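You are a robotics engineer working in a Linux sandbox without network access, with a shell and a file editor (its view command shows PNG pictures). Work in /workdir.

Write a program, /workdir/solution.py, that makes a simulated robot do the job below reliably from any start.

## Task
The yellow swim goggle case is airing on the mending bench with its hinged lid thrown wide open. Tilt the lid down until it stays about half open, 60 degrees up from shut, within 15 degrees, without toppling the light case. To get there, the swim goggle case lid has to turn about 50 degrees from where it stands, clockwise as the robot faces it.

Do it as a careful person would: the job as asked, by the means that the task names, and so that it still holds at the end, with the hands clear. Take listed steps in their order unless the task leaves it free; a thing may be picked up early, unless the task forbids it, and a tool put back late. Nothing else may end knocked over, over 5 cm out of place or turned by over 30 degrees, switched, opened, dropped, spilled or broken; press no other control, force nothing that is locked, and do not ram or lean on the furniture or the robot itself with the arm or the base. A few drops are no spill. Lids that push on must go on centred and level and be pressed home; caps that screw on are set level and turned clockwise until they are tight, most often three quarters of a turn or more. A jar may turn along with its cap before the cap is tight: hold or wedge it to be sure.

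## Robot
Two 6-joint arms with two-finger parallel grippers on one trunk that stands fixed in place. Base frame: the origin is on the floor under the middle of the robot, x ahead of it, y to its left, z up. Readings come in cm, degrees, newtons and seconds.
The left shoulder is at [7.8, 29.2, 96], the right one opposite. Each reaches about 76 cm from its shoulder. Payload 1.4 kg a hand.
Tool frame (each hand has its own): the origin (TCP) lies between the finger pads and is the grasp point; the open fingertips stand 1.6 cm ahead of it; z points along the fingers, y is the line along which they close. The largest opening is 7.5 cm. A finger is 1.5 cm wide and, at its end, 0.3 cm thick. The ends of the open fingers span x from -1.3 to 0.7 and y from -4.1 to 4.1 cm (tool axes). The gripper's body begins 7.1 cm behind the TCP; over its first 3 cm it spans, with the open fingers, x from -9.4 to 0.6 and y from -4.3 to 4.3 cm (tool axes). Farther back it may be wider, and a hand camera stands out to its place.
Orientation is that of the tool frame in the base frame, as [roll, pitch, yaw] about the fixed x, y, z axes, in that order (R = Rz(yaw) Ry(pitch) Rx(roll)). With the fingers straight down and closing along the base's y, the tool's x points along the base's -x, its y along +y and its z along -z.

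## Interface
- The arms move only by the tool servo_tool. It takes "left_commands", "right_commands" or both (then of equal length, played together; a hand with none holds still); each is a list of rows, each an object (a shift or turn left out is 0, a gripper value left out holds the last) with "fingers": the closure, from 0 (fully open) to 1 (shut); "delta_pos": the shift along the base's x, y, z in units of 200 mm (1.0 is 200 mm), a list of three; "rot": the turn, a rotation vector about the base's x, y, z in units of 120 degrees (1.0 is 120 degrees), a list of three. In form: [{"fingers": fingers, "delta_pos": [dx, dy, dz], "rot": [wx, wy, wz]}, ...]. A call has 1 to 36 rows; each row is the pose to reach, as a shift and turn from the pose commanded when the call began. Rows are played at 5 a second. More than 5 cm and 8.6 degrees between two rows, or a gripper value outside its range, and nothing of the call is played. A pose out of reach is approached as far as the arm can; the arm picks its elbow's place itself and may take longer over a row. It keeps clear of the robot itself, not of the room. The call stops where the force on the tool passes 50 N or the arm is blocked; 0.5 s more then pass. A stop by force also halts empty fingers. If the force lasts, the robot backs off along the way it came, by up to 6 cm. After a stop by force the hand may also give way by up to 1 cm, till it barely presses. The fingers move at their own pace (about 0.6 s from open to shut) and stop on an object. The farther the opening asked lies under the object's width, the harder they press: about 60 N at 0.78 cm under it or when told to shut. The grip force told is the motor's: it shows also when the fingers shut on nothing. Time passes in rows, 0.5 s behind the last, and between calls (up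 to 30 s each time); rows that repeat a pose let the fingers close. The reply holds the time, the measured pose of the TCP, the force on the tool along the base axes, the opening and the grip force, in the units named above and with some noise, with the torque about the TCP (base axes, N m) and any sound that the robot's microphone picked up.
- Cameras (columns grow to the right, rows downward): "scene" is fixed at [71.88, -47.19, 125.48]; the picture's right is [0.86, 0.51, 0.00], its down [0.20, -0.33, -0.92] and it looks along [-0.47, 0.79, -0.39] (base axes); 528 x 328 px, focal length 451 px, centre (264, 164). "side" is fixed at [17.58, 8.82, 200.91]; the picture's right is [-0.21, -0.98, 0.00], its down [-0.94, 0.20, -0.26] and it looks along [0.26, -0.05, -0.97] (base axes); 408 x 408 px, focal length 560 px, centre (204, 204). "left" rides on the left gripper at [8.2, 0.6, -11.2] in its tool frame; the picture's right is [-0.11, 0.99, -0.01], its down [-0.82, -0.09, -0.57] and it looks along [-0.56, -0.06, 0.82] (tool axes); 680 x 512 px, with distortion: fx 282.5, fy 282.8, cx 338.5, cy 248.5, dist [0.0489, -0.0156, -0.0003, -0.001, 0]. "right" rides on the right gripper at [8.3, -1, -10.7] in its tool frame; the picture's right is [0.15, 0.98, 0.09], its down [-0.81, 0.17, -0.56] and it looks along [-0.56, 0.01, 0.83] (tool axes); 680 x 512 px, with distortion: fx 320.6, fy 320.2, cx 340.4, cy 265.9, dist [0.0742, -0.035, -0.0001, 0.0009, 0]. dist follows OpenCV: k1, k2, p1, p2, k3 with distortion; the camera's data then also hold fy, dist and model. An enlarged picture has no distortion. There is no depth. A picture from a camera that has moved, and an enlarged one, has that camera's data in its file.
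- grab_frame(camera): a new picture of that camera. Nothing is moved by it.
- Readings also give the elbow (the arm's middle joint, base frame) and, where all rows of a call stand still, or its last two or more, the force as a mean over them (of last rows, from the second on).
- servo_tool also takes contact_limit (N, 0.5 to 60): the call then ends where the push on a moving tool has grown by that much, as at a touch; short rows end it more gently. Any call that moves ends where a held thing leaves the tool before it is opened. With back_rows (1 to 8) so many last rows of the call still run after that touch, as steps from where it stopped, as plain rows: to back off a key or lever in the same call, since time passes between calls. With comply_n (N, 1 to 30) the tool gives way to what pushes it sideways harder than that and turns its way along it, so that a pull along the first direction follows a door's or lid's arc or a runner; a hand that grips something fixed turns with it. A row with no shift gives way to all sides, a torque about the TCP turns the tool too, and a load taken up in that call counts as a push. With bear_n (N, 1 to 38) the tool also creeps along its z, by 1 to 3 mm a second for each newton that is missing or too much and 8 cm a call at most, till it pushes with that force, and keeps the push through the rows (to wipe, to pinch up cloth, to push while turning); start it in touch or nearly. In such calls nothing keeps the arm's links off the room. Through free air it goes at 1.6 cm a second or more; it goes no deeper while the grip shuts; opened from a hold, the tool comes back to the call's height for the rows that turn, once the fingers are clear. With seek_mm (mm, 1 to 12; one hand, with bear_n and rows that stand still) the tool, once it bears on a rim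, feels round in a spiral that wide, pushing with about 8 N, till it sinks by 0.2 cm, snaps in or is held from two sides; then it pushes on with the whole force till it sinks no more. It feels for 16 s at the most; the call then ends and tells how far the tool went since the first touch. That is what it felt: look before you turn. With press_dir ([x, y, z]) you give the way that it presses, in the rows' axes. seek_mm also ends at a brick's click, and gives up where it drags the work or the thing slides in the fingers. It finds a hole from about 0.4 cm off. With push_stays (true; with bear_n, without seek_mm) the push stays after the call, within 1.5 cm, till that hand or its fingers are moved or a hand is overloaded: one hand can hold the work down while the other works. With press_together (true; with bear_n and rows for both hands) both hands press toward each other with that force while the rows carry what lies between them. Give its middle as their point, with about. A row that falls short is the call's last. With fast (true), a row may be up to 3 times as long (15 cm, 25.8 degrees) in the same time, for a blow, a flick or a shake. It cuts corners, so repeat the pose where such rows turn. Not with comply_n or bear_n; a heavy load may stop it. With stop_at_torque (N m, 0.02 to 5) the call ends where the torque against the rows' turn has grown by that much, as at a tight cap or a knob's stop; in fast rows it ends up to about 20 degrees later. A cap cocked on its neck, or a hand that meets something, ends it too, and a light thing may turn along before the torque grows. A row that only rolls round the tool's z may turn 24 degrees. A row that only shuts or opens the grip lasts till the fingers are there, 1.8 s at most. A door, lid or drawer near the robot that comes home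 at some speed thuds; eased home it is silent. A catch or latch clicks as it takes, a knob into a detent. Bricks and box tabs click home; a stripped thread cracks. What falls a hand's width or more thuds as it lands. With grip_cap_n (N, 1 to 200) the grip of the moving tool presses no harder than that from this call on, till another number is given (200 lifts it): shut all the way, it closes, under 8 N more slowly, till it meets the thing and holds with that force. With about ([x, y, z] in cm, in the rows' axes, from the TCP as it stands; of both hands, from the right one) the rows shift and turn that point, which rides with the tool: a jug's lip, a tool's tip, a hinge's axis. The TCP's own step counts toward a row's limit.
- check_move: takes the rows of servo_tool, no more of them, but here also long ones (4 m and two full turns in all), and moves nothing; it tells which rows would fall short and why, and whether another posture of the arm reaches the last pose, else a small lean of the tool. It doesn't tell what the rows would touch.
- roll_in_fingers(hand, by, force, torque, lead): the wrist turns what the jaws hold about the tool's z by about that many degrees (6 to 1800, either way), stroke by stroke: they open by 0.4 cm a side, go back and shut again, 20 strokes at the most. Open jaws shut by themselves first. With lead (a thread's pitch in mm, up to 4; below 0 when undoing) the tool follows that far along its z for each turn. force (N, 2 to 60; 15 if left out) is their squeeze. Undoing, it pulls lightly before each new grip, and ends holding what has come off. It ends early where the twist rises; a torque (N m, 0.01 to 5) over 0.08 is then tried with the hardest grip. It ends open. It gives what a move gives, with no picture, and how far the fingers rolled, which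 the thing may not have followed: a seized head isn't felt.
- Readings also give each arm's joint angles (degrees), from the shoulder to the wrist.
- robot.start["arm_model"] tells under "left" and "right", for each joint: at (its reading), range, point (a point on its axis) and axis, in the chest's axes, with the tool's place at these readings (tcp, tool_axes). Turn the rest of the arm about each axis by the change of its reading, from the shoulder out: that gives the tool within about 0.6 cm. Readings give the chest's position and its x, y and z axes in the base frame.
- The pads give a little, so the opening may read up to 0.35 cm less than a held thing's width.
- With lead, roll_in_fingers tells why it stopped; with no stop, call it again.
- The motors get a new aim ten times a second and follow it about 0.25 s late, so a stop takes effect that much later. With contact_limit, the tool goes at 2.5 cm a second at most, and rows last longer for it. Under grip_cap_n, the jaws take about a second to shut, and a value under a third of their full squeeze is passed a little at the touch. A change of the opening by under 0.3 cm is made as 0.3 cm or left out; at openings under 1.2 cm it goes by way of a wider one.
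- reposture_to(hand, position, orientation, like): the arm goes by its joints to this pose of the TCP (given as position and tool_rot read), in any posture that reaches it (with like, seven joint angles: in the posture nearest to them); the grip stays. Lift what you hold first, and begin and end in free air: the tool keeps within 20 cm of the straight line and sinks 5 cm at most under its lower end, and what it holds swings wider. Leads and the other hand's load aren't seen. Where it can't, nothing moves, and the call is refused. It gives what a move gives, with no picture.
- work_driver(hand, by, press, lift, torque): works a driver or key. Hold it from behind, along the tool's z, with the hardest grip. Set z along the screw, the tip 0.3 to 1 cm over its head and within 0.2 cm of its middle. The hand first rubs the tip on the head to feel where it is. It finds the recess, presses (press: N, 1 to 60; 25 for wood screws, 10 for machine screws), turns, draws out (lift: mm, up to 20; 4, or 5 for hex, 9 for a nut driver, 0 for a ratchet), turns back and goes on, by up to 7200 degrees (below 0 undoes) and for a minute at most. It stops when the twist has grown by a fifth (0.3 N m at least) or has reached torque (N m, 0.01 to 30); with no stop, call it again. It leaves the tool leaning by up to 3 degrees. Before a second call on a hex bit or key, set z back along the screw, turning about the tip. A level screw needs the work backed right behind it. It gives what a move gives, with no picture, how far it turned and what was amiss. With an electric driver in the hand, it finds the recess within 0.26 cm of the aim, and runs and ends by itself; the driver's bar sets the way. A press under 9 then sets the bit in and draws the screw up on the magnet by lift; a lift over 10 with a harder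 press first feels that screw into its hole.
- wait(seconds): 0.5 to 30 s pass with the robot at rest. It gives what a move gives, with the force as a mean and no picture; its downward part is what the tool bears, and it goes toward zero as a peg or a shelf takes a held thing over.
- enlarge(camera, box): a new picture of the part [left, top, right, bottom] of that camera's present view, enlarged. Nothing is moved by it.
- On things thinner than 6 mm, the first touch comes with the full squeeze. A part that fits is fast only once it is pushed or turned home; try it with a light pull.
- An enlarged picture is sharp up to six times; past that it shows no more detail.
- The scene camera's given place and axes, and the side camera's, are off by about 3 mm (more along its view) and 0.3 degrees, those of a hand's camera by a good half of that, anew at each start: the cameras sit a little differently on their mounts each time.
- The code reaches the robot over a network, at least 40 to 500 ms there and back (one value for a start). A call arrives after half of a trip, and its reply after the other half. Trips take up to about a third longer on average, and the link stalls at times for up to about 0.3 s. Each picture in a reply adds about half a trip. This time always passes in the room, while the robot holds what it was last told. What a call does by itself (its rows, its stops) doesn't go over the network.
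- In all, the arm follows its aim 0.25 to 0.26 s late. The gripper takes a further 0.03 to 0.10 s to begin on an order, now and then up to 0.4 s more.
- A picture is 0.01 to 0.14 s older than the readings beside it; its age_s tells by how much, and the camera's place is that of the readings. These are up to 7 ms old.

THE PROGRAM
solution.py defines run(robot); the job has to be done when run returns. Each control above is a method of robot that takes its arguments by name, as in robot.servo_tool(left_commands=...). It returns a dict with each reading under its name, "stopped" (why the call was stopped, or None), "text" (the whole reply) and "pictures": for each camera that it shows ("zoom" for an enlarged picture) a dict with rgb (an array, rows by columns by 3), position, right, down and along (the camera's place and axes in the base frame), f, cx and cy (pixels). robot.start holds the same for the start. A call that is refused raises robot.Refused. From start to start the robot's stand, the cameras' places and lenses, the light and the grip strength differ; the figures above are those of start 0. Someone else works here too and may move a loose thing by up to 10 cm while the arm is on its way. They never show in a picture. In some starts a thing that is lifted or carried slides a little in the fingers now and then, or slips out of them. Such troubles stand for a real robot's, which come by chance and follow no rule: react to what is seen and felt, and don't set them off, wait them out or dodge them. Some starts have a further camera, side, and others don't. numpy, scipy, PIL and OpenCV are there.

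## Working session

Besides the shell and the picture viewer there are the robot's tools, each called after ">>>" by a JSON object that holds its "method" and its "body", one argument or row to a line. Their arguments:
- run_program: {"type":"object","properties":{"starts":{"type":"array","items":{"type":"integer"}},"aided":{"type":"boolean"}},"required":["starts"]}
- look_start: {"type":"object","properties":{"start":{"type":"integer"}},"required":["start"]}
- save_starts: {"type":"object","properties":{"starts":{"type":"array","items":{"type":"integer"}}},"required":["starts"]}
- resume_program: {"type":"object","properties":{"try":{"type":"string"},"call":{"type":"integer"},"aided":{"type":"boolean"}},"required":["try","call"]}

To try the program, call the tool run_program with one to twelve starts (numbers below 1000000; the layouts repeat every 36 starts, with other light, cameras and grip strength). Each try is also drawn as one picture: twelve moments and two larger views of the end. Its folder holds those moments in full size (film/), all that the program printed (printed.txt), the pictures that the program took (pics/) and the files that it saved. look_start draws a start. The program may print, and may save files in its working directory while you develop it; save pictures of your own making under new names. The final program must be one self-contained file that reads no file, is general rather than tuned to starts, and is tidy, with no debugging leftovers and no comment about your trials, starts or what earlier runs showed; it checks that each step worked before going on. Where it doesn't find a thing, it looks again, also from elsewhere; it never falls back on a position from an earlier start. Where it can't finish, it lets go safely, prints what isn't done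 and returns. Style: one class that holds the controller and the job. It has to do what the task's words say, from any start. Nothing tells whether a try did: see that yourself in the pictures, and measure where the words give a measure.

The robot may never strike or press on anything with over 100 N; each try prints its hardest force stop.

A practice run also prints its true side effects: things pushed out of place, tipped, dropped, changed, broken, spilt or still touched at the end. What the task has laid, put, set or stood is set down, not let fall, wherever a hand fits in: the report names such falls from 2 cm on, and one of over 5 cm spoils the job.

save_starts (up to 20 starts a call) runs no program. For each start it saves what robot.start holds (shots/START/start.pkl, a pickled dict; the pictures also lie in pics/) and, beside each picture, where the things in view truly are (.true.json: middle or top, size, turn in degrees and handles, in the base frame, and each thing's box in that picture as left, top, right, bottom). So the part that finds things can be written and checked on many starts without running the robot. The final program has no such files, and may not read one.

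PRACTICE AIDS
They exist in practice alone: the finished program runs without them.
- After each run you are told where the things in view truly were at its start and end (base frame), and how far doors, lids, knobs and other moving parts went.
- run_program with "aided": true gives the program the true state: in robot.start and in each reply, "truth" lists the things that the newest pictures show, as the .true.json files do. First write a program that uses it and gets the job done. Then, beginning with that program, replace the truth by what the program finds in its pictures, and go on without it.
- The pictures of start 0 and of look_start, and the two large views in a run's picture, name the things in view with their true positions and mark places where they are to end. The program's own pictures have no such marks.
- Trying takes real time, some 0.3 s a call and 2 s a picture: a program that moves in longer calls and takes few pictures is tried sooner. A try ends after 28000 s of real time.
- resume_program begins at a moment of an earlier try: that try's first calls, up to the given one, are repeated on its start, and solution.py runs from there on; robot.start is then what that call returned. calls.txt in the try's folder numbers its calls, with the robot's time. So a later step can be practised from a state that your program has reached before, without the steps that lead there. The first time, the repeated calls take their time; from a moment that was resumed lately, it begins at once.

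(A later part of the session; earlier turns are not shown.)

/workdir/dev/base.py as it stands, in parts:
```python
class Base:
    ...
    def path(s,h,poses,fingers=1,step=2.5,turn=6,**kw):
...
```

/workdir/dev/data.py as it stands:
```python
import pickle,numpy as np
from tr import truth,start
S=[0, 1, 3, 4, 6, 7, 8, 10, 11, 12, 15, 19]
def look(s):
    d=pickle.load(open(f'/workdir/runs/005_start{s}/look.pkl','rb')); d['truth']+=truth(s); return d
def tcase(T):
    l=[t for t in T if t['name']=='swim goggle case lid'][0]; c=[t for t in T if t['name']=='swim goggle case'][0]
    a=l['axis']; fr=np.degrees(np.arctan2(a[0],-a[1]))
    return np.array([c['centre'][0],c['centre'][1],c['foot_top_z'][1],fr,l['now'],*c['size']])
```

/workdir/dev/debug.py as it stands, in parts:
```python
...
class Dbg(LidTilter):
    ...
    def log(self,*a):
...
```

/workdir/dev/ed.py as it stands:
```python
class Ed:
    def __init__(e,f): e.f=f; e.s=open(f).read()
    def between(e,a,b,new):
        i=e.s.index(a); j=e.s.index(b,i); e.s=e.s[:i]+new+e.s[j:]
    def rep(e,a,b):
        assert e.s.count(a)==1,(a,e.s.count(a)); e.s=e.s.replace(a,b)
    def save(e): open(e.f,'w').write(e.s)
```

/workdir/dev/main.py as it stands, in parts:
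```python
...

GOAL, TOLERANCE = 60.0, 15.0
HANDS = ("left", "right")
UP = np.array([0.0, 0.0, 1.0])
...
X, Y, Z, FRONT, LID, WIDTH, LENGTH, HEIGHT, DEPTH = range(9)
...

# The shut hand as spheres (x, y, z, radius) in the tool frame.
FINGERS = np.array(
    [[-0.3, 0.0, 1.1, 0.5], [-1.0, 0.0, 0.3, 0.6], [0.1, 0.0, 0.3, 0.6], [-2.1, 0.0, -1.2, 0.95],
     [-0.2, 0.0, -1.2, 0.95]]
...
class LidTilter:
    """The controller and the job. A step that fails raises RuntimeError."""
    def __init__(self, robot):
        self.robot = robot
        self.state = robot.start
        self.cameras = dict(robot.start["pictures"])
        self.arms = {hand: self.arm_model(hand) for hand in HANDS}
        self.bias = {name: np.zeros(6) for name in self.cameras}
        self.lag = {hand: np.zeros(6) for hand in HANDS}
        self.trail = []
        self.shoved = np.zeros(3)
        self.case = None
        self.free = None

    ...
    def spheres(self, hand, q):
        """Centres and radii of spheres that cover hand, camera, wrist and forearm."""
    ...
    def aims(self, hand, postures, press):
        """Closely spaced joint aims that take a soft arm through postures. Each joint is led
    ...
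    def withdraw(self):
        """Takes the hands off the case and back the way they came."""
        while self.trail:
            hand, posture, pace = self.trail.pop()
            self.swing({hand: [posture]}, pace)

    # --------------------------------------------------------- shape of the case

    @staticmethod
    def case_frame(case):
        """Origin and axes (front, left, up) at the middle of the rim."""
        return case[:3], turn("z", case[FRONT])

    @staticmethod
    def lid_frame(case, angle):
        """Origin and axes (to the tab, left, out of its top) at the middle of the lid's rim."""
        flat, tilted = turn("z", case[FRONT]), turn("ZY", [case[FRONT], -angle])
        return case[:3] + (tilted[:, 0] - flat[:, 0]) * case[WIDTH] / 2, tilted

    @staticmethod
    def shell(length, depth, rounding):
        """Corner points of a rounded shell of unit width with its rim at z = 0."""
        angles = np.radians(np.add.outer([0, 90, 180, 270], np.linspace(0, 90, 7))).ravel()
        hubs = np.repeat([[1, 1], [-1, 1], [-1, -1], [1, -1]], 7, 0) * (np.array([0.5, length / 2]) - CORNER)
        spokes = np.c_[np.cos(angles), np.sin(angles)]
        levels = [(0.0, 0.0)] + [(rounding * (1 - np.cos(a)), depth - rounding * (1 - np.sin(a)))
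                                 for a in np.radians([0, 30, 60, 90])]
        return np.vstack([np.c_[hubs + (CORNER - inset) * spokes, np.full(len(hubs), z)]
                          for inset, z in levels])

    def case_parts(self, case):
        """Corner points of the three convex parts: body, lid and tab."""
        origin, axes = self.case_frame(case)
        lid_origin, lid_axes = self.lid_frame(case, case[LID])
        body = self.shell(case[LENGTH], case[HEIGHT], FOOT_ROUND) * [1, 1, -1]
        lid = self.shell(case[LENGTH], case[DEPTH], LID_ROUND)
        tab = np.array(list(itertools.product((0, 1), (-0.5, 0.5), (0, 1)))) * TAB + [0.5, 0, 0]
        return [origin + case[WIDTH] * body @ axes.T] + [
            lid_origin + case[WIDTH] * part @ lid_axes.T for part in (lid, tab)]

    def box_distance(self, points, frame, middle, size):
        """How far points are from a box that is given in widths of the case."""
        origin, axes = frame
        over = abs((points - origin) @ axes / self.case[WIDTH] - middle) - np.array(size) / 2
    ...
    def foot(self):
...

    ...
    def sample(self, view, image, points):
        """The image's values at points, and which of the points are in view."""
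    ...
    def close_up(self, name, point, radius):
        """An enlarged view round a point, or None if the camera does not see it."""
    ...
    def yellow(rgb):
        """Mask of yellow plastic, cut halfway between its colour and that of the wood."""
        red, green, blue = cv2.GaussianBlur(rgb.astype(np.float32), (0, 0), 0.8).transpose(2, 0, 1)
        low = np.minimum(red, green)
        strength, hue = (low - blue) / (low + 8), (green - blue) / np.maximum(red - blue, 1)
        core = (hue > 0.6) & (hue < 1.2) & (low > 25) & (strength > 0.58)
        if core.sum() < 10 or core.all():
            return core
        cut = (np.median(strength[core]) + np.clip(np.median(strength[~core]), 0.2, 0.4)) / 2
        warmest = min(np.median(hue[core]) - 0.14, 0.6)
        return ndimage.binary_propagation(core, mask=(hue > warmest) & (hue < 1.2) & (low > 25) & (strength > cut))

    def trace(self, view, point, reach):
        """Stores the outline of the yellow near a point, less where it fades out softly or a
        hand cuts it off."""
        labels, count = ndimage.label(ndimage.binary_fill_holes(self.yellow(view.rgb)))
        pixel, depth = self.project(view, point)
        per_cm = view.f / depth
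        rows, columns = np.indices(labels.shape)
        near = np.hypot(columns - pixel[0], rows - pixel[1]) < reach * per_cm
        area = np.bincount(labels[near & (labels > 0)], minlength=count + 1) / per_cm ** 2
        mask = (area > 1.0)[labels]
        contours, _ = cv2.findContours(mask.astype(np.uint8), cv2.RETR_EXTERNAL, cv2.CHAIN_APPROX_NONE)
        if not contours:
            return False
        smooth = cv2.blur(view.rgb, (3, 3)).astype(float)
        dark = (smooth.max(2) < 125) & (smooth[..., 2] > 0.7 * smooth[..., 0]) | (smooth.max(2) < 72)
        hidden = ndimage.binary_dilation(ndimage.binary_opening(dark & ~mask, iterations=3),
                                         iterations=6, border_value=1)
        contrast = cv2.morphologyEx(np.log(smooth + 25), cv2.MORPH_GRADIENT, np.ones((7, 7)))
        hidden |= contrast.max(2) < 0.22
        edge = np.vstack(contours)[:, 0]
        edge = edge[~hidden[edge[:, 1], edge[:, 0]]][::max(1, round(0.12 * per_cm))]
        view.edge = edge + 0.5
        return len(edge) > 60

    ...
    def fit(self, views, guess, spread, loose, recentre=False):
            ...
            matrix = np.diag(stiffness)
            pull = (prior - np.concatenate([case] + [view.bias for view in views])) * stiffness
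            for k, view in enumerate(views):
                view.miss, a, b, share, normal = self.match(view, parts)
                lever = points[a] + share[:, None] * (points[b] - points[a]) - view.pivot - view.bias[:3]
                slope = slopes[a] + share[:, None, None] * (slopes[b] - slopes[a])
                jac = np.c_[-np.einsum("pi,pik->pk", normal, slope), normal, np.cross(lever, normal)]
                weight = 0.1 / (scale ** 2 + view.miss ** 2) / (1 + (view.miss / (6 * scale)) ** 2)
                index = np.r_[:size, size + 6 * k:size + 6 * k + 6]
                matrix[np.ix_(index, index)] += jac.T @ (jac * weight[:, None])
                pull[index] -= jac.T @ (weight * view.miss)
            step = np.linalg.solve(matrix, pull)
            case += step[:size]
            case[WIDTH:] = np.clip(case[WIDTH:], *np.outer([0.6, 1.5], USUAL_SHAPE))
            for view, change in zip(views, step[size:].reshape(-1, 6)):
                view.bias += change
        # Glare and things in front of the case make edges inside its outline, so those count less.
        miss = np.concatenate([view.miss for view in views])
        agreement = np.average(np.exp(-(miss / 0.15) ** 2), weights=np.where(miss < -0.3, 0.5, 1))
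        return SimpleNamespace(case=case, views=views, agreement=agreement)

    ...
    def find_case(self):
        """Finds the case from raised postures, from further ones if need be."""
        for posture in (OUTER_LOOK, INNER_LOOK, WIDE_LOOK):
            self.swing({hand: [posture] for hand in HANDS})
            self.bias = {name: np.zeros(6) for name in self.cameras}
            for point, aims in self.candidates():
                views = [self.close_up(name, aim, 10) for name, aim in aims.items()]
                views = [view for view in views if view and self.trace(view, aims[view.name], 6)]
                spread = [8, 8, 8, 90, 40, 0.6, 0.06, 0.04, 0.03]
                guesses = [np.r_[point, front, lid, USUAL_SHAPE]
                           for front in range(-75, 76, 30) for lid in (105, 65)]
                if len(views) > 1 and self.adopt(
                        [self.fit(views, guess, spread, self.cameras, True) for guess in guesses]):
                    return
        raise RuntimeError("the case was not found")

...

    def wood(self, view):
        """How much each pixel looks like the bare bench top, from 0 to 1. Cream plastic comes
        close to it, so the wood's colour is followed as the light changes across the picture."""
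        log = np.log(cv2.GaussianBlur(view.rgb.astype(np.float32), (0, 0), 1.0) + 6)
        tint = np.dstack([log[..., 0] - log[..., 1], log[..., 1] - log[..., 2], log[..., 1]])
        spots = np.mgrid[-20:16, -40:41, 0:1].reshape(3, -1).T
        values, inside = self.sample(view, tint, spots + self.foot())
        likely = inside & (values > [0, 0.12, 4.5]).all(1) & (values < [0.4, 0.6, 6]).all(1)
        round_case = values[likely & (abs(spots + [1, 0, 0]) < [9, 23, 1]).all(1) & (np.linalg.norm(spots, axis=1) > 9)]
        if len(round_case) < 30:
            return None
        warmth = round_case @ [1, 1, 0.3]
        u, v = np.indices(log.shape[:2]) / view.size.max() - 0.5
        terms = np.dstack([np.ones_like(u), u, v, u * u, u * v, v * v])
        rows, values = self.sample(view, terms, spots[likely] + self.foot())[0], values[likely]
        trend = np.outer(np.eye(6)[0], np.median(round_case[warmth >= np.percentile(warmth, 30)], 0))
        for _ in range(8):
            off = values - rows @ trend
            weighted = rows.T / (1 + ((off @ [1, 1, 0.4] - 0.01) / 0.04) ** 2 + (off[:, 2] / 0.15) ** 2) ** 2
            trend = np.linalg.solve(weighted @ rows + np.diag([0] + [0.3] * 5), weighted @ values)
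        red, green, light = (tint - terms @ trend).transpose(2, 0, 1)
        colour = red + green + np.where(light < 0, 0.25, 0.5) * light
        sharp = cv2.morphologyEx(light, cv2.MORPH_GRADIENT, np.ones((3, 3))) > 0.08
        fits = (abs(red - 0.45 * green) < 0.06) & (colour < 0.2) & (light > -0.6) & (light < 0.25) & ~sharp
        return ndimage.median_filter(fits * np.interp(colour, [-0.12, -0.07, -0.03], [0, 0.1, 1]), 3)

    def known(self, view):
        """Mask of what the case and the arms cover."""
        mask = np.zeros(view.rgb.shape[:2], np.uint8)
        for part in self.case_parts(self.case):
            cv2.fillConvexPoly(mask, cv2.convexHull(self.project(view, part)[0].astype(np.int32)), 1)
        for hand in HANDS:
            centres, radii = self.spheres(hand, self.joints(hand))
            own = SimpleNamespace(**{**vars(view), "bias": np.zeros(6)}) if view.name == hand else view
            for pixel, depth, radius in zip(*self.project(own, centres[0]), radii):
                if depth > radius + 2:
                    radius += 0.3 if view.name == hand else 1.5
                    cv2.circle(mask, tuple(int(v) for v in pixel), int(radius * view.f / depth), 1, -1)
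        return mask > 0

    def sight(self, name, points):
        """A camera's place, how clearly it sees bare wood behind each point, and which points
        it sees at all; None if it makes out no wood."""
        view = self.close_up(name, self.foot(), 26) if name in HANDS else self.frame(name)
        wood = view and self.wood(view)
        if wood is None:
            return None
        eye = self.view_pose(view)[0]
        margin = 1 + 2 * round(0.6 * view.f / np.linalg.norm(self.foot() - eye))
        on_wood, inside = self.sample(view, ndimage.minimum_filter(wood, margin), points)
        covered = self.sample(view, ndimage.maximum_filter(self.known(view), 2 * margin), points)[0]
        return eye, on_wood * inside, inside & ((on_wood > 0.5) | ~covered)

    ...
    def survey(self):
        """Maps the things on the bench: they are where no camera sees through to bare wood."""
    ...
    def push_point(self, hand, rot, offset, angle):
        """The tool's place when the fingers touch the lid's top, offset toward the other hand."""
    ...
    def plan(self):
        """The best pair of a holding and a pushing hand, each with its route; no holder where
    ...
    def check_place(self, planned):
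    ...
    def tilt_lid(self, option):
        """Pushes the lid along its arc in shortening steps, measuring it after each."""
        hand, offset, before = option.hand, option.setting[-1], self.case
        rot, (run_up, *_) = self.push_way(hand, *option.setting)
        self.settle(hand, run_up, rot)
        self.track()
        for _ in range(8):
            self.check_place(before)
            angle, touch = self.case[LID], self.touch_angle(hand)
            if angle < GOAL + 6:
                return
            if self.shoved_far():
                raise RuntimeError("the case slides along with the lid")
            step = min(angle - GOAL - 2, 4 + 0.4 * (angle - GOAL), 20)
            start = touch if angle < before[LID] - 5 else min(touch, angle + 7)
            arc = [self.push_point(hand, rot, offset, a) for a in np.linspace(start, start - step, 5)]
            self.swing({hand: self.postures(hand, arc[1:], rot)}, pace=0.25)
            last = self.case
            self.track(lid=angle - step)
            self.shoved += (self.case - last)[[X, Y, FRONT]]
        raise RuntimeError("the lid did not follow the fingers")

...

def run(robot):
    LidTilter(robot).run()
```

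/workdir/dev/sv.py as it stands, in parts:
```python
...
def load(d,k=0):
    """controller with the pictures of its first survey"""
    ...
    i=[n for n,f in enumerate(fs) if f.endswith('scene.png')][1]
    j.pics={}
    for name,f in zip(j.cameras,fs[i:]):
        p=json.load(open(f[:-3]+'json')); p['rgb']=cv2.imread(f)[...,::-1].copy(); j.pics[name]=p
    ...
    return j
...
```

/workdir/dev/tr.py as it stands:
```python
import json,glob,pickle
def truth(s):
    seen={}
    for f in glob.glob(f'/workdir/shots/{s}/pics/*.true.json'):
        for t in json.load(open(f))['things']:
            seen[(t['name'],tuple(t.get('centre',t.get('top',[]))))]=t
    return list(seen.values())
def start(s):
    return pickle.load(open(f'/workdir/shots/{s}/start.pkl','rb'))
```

View /workdir/dev/m.jpg

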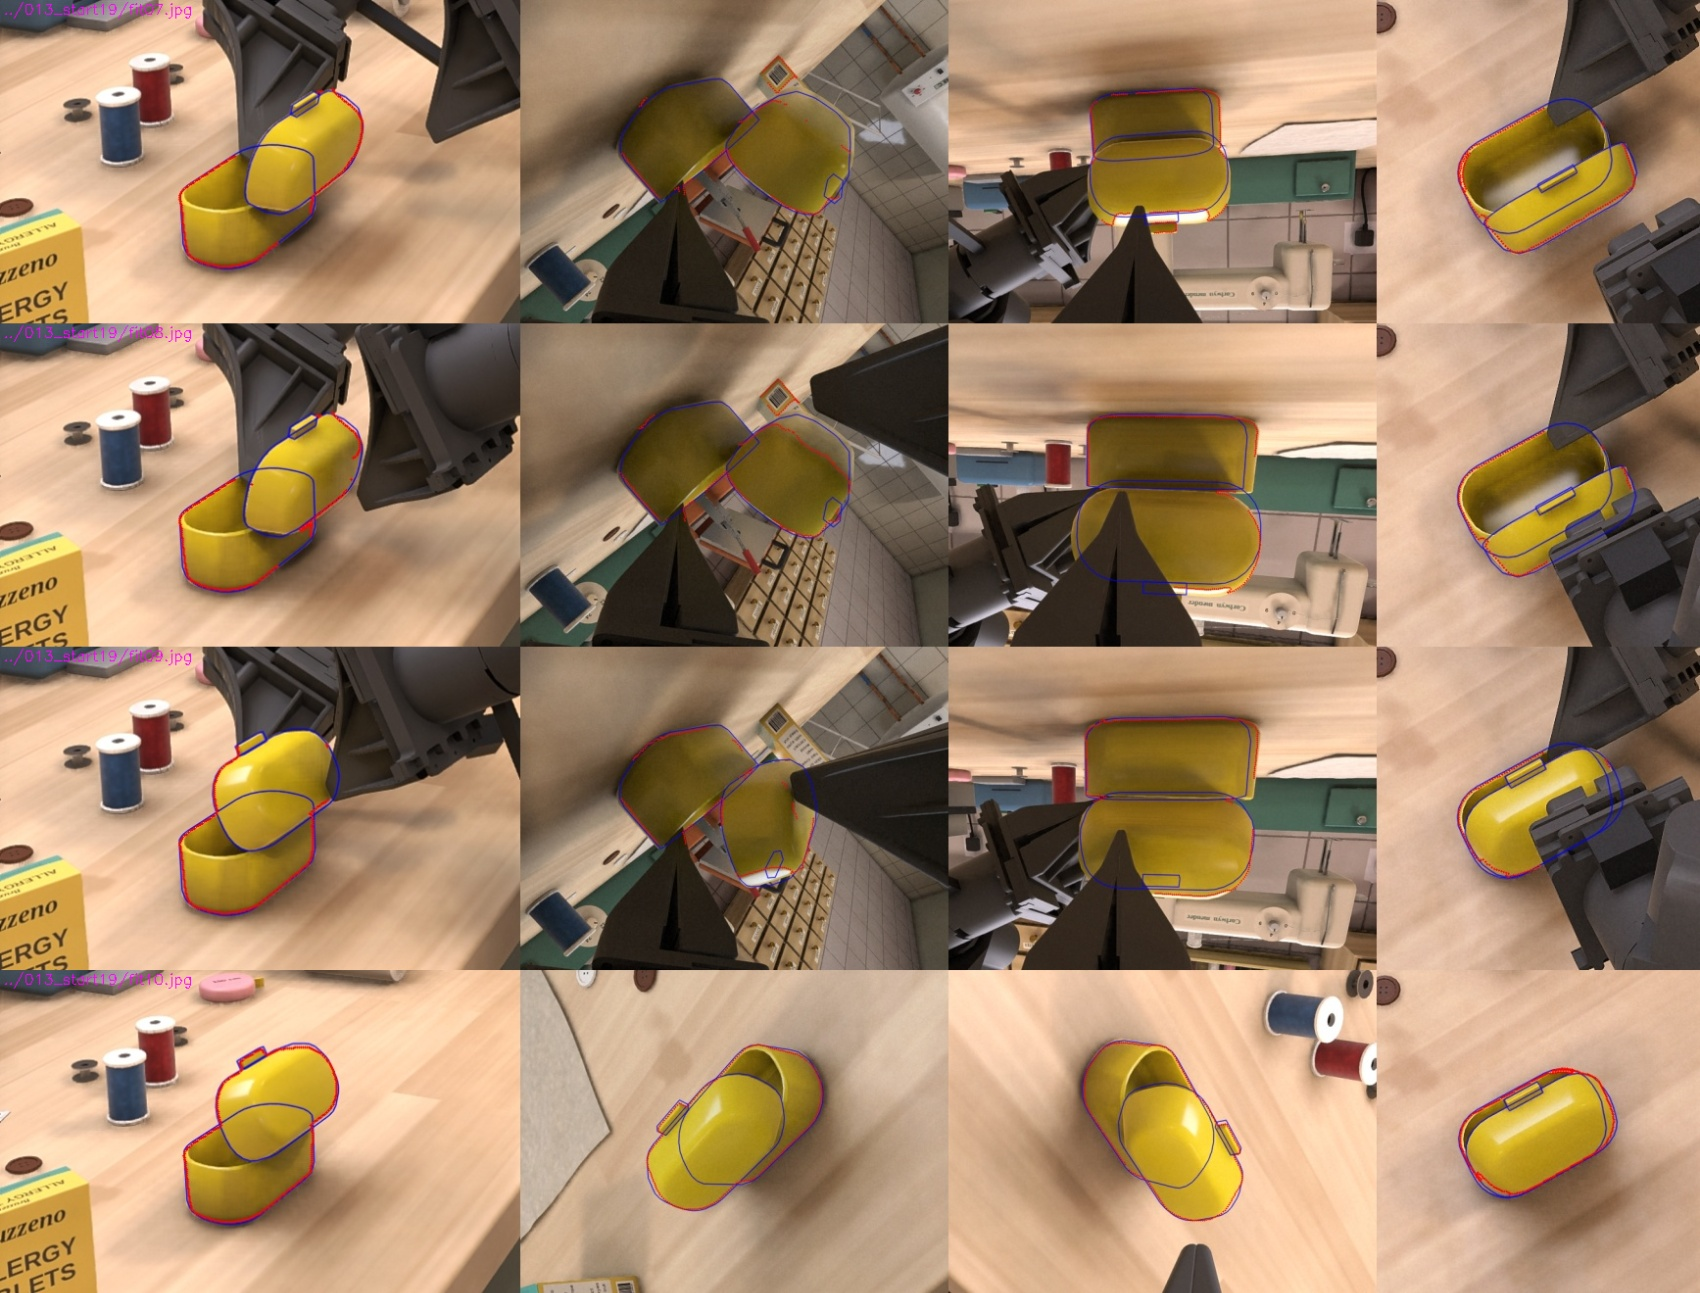

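```bash
cd /workdir/dev && cat > e.py <<'E'
from ed import Ed
e=Ed('main.py')
e.rep('''outline

# The shut hand''','''outline
WOOD = np.array([200.0, 168.0, 126.0])  # the bench top in neutral light

# The shut hand''')
e.rep('''        self.lag = {hand''','''        self.gain = {name: np.ones(3) for name in self.cameras}
        self.lag = {hand''')
e.rep('''    @staticmethod
    def yellow(rgb):
''','''    def wood_colour(self, view, foot):
        """The colour of the bench top round the case's foot, or None if too little of it shows."""
        spots = np.mgrid[-9:8, -22:23, 0:1].reshape(3, -1).T
        colours, inside = self.sample(view, view.rgb.astype(float), foot + spots[np.linalg.norm(spots, axis=1) > 7])
        red, green, blue = colours.T
        likely = inside & (green > 80) & (blue > 0.5 * green) & (blue < 0.92 * red)
        if likely.sum() < 25:
            return None
        return np.median(colours[likely & (red - blue >= np.percentile((red - blue)[likely], 30))], 0)

    def balance(self, view, foot):
        """Takes a camera's colour cast from the wood."""
        colour = self.wood_colour(view, foot)
        if colour is not None:
            self.gain[view.name] = np.clip(WOOD / colour * colour[1] / WOOD[1], 0.8, 1.25)

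    def balanced(self, view):
        return cv2.GaussianBlur(view.rgb * self.gain[view.name], (0, 0), 0.8)

    def yellow(self, view):
''')
e.rep('cv2.GaussianBlur(rgb.astype(np.float32), (0, 0), 0.8).transpose','self.balanced(view).transpose')
e.s=e.s.replace('self.yellow(view.rgb)','self.yellow(view)')
e.rep('''or a
        hand cuts it off."""''','''or a
        hand or glare cuts it off."""''')
e.between('        smooth = cv2.blur','        contrast = ','''        smooth = self.balanced(view)
        dark = (smooth.max(2) < 125) & (smooth[..., 2] > 0.68 * smooth[..., 0]) | (smooth.max(2) < 62)
        patches = ndimage.label(ndimage.binary_opening((smooth[..., 1] > 228) & ~mask, iterations=2))[0]
        glare = (patches > 0) & (np.bincount(patches.ravel()) < 25 * per_cm ** 2)[patches]
        hidden = ndimage.binary_dilation(ndimage.binary_opening(dark & ~mask, iterations=3) | glare,
                                         iterations=6, border_value=1)
''')
e.rep('''                index = np.r_[:size''','''                weight[view.miss < -0.2] *= 0.4  # glare and things in front make edges inside
                index = np.r_[:size''')
e.rep('''        # Glare and things in front of the case make edges inside its outline, so those count less.
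''','')
e.rep('''                views = [self.close_up(name, aim, 10) for name, aim in aims.items()]
                views = [view for view in views if view and self.trace(view, aims[view.name], 6)]
''','''                views = list(filter(None, (self.close_up(name, aim, 10) for name, aim in aims.items())))
                for view in views:
                    self.balance(view, aims[view.name] - 4 * UP)
                views = [view for view in views if self.trace(view, aims[view.name], 6)]
''')
e.rep('''        for _ in range(8):
            self.check_place(before)''','''        for _ in range(10):
            self.check_place(before)''')
e.rep('''            start = touch if angle < before[LID] - 5 else min(touch, angle + 7)
            arc = [self.push_point(hand, rot, offset, a) for a in np.linspace(start, start - step, 5)]
''','''            if angle > before[LID] - 5:  # not yet in touch, so the gap is only an estimate
                touch, step = min(touch, angle + 7), min(step, 13)
            arc = [self.push_point(hand, rot, offset, a) for a in np.linspace(touch, touch - step, 5)]
''')
e.between('    def wood(self, view):','    def known(','''    @staticmethod
    def tint(rgb):
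        """Red over green, green over blue, and brightness, as logarithms."""
        return np.log(rgb + 6) @ np.array([[1, 0, 0], [-1, 1, 1], [0, -1, 0]])

    def wood(self, view):
        """How much each pixel looks like the bare bench top, from 0 to 1. Cream plastic comes
        close to it, so the wood's colour is followed as the light changes across the picture."""
        usual = self.wood_colour(view, self.foot())
        if usual is None:
            return None
        tint = self.tint(cv2.GaussianBlur(view.rgb.astype(float), (0, 0), 1.0)) - self.tint(usual)
        u, v = np.indices(tint.shape[:2]) / view.size.max() - 0.5
        terms = np.dstack([np.ones_like(u), u, v, u * u, u * v, v * v])
        spots = self.foot() + np.mgrid[-20:16, -40:41, 0:1].reshape(3, -1).T
        samples, inside = self.sample(view, np.dstack([tint, terms]), spots)
        values, rows, trend = samples[inside, :3], samples[inside, 3:], np.zeros((6, 3))
        for _ in range(8):
            off = values - rows @ trend
            weighted = rows.T / (1 + ((off @ [1, 1, 0.4] - 0.01) / 0.04) ** 2 + (off[:, 2] / 0.15) ** 2) ** 2
            trend = np.linalg.solve(weighted @ rows + 0.3 * np.eye(6), weighted @ values)
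        red, green, light = (tint - terms @ trend).transpose(2, 0, 1)
        colour = red + green + np.where(light < 0, P.dn, P.up) * light
        sharp = cv2.morphologyEx(light, cv2.MORPH_GRADIENT, np.ones((3, 3))) > P.sharp
        fits = (abs(red - 0.45 * green) < 0.06) & (colour > P.hard) & (colour < 0.25) & (light > -0.6) & (light < P.light)
        return ndimage.median_filter(fits * np.where(sharp, P.w0, np.interp(colour, [P.lo, P.hi], [P.w0, 1])), 3)

''')
e.rep('''        on_wood, inside = self.sample(view, ndimage.minimum_filter(wood, margin), points)
''','''        wood = ndimage.uniform_filter(wood, margin) * ndimage.minimum_filter(wood > 0, margin)
        on_wood, inside = self.sample(view, wood, points)
''')
e.rep('''GOAL, TOLERANCE''','''P = SimpleNamespace(dn=0.25, up=0.5, sharp=0.1, hard=-0.12, light=0.25, w0=0.1, lo=-0.07, hi=-0.035)
GOAL, TOLERANCE''')
e.save()
e=Ed('debug.py')
e.rep('''def run(robot):
    d=Dbg(robot)
''','''    events=[]
    def note(self,name,*a,**k):
        self.events.append(dict(name=name,a=a,k=k,state={q:v for q,v in self.state.items() if q!='pictures'},pics=[]))
    def track(self,*a,**k): self.note('track',*a,**k); super().track(*a,**k)
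    def candidates(self): self.note('find'); return super().candidates()
    def sights(self,p): self.note('survey'); return super().sights(p)
class Wrap:
    def __init__(s,r): s.r=r; s.start=r.start; s.Refused=r.Refused; s.n=0
    def __getattr__(s,name):
        def f(**k):
            rep=getattr(s.r,name)(**k); s.n+=1
            if 'camera' in k: Dbg.events[-1]['pics'].append((name,k['camera'],s.n)); Dbg.events[-1].setdefault('truth',[]).extend(rep.get('truth') or [])
            return rep
        return f
def run(robot):
    d=Dbg(Wrap(robot))
''')
e.rep('''    d.run()
''','''    try: d.run()
    finally: pickle.dump((robot.start,Dbg.events),open('events.pkl','wb'))
''')
e.save()
e=Ed('sv.py')
e.rep("    j.pics={}\n","    j.pics={}\n")
e.save()
E
python3 e.py
cat > scan.py <<'E'
from sv import *
import main,main_c,os
from multiprocessing import Pool
SETS=eval(sys.argv[1])
def things(j,s):
    return {(t['name'],round(t['centre'][1]/3)):t for t in truth(s%36)+j.state.get('truth',[]) if 'foot_top_z' in t and t['size'][2]>6.5 and abs(t['centre'][1])<36 and t['centre'][0]<j.case[0]+10}.values()
def one(d):
    j=load(d); s=int(d.split('start')[1]); base=dict(vars(main.P))
    f=f'/tmp/plan{s%36}.pkl'
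    if not os.path.exists(f):
        k=main_c.LidTilter.__new__(main_c.LidTilter); vars(k).update(vars(j)); pickle.dump(k.plan(),open(f,'wb'))
    hold,push=pickle.load(open(f,'rb')); res=[]
    for st in SETS:
        vars(main.P).update(base); vars(main.P).update(st); j.survey(); origin,dist=j.free; un=0
        D=lambda P:ndimage.map_coordinates(dist,np.moveaxis(P-origin,-1,0),order=1,mode='nearest')
        for t in things(j,s):
            r=min(t['size'][:2])/2; z0,z1=t['foot_top_z']; a=np.arange(8)*np.pi/4
            un=max(un,D(np.vstack([np.c_[t['centre'][0]+k*r*np.cos(a),t['centre'][1]+k*r*np.sin(a),a*0+z0+h*(z1-z0)] for k,h in((1,.4),(1,.7),(.4,1))])).max())
        res.append((un,min((D(o.spheres[0])-o.spheres[1]).min() for o in (hold,push) if o)))
    vars(main.P).update(base)
    return res
if __name__=='__main__':
    ds=[d for r in sys.argv[2:] for d in sorted(glob.glob(f'../runs/{r}_start*')) if glob.glob(d+'/survey*')]
    R=np.array(Pool(2).map(one,ds,1)); N=[d.split('start')[1] for d in ds]
    for k,st in enumerate(SETS):
        print(st,'\n  MISS',' '.join(f'{n}:{u:.1f}' for n,u in zip(N,R[:,k,0]) if u>.8),'\n  TIGHT',' '.join(f'{n}:{u:.1f}' for n,u in zip(N,R[:,k,1]) if u<.5),'mean %.2f'%np.minimum(R[:,k,1],5).mean())
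E
rm -f /tmp/plan*.pkl; OMP_NUM_THREADS=1 python3 -W ignore scan.py "[{},dict(w0=1,up=.7),dict(sharp=9),dict(sharp=9,w0=.25),dict(sharp=9,dn=.1),dict(dn=.1),dict(dn=.1,up=.3),dict(dn=.0,up=.3),dict(dn=.15,hard=-.2,w0=.01,lo=-.08)]" 009 010 013
```

```text
{} 
  MISS 8:2.3 
  TIGHT 8:-2.0 1:-1.9 4:-0.5 37:-0.5 44:-2.6 73:-0.6 76:-0.1 mean 2.11
{'w0': 1, 'up': 0.7} 
  MISS 8:3.1 37:2.7 44:1.2 
  TIGHT 1:-0.9 73:-0.2 mean 2.99
{'sharp': 9} 
  MISS 8:2.7 
  TIGHT 8:-2.0 1:-1.9 4:-0.5 37:-0.5 44:-2.6 73:-0.6 76:-0.1 mean 2.16
{'sharp': 9, 'w0': 0.25} 
  MISS 8:2.8 37:0.8 
  TIGHT 8:-1.5 1:-1.9 4:-0.5 37:-0.5 44:-2.4 73:-0.4 76:0.3 mean 2.24
{'sharp': 9, 'dn': 0.1} 
  MISS 8:2.7 37:1.8 
  TIGHT 8:-1.5 1:-1.9 4:-0.5 37:-0.5 44:-1.7 73:-0.4 76:0.2 mean 2.47
{'dn': 0.1} 
  MISS 8:2.7 
  TIGHT 8:-1.5 1:-1.9 4:-0.5 37:-0.5 44:-1.7 73:-0.4 76:0.2 mean 2.45
{'dn': 0.1, 'up': 0.3} 
  MISS 8:2.1 
  TIGHT 8:-1.5 1:-2.3 4:-0.5 0:-0.1 37:-0.5 44:-2.6 73:-0.4 76:0.2 mean 2.27
{'dn': 0.0, 'up': 0.3} 
  MISS 8:2.1 
  TIGHT 8:-1.5 1:-1.9 4:-0.5 0:-0.1 37:-0.5 44:-1.5 73:-0.4 76:0.2 mean 2.38
{'dn': 0.15, 'hard': -0.2, 'w0': 0.01, 'lo': -0.08} 
  MISS 8:2.4 
  TIGHT 8:-1.5 1:-1.9 4:-0.5 37:-0.1 44:-1.7 73:-0.4 76:0.2 mean 2.45
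```

```bash
cd /workdir && sed -i 's/^P = SimpleNamespace(dn=0.25, up=0.5, sharp=0.1, hard=-0.12, light=0.25, w0=0.1/P = SimpleNamespace(dn=0.1, up=0.5, sharp=0.1, hard=-0.12, light=0.25, w0=0.3/' dev/main.py && cat dev/main.py dev/debug.py > solution.py && cd dev && python3 -W ignore off.py | sed -E 's/\[\(array.*//' | grep '^[0-9]' | cut -c1-38 | tr '\n' ' '
```

```text
0 [-0.04  0.26 -0.03  0.26  0.07] [4.9 1 [-0.17 -0.39 -0.08 -0.25  1.22] [5.7 3 [ 0.55 -0.16 -0.48 -0.12  1.29] [6.0 4 [-0.24  0.41  0.64 -0.31  0.25] [5.6 6 [-0.18 -0.09  1.05 -0.19  1.48] [5.6 7 [-0.06 -0.03  0.42  0.22  1.01] [5.6 8 [ 0.29  0.41 -0.27  0.13  1.43] [5.5 10 [-0.08  0.23  0.64 -0.02  1.17] [5. 11 [-0.47  0.18  0.85 -0.66  0.59] [5. 12 [-0.25 -0.02  0.02 -0.3  -0.22] [4. 15 [-0.1  -0.05 -0.8   0.44  0.53] [4. 19 [ 0.32 -0.1  -0.34  0.11  0.59] [5. 
```

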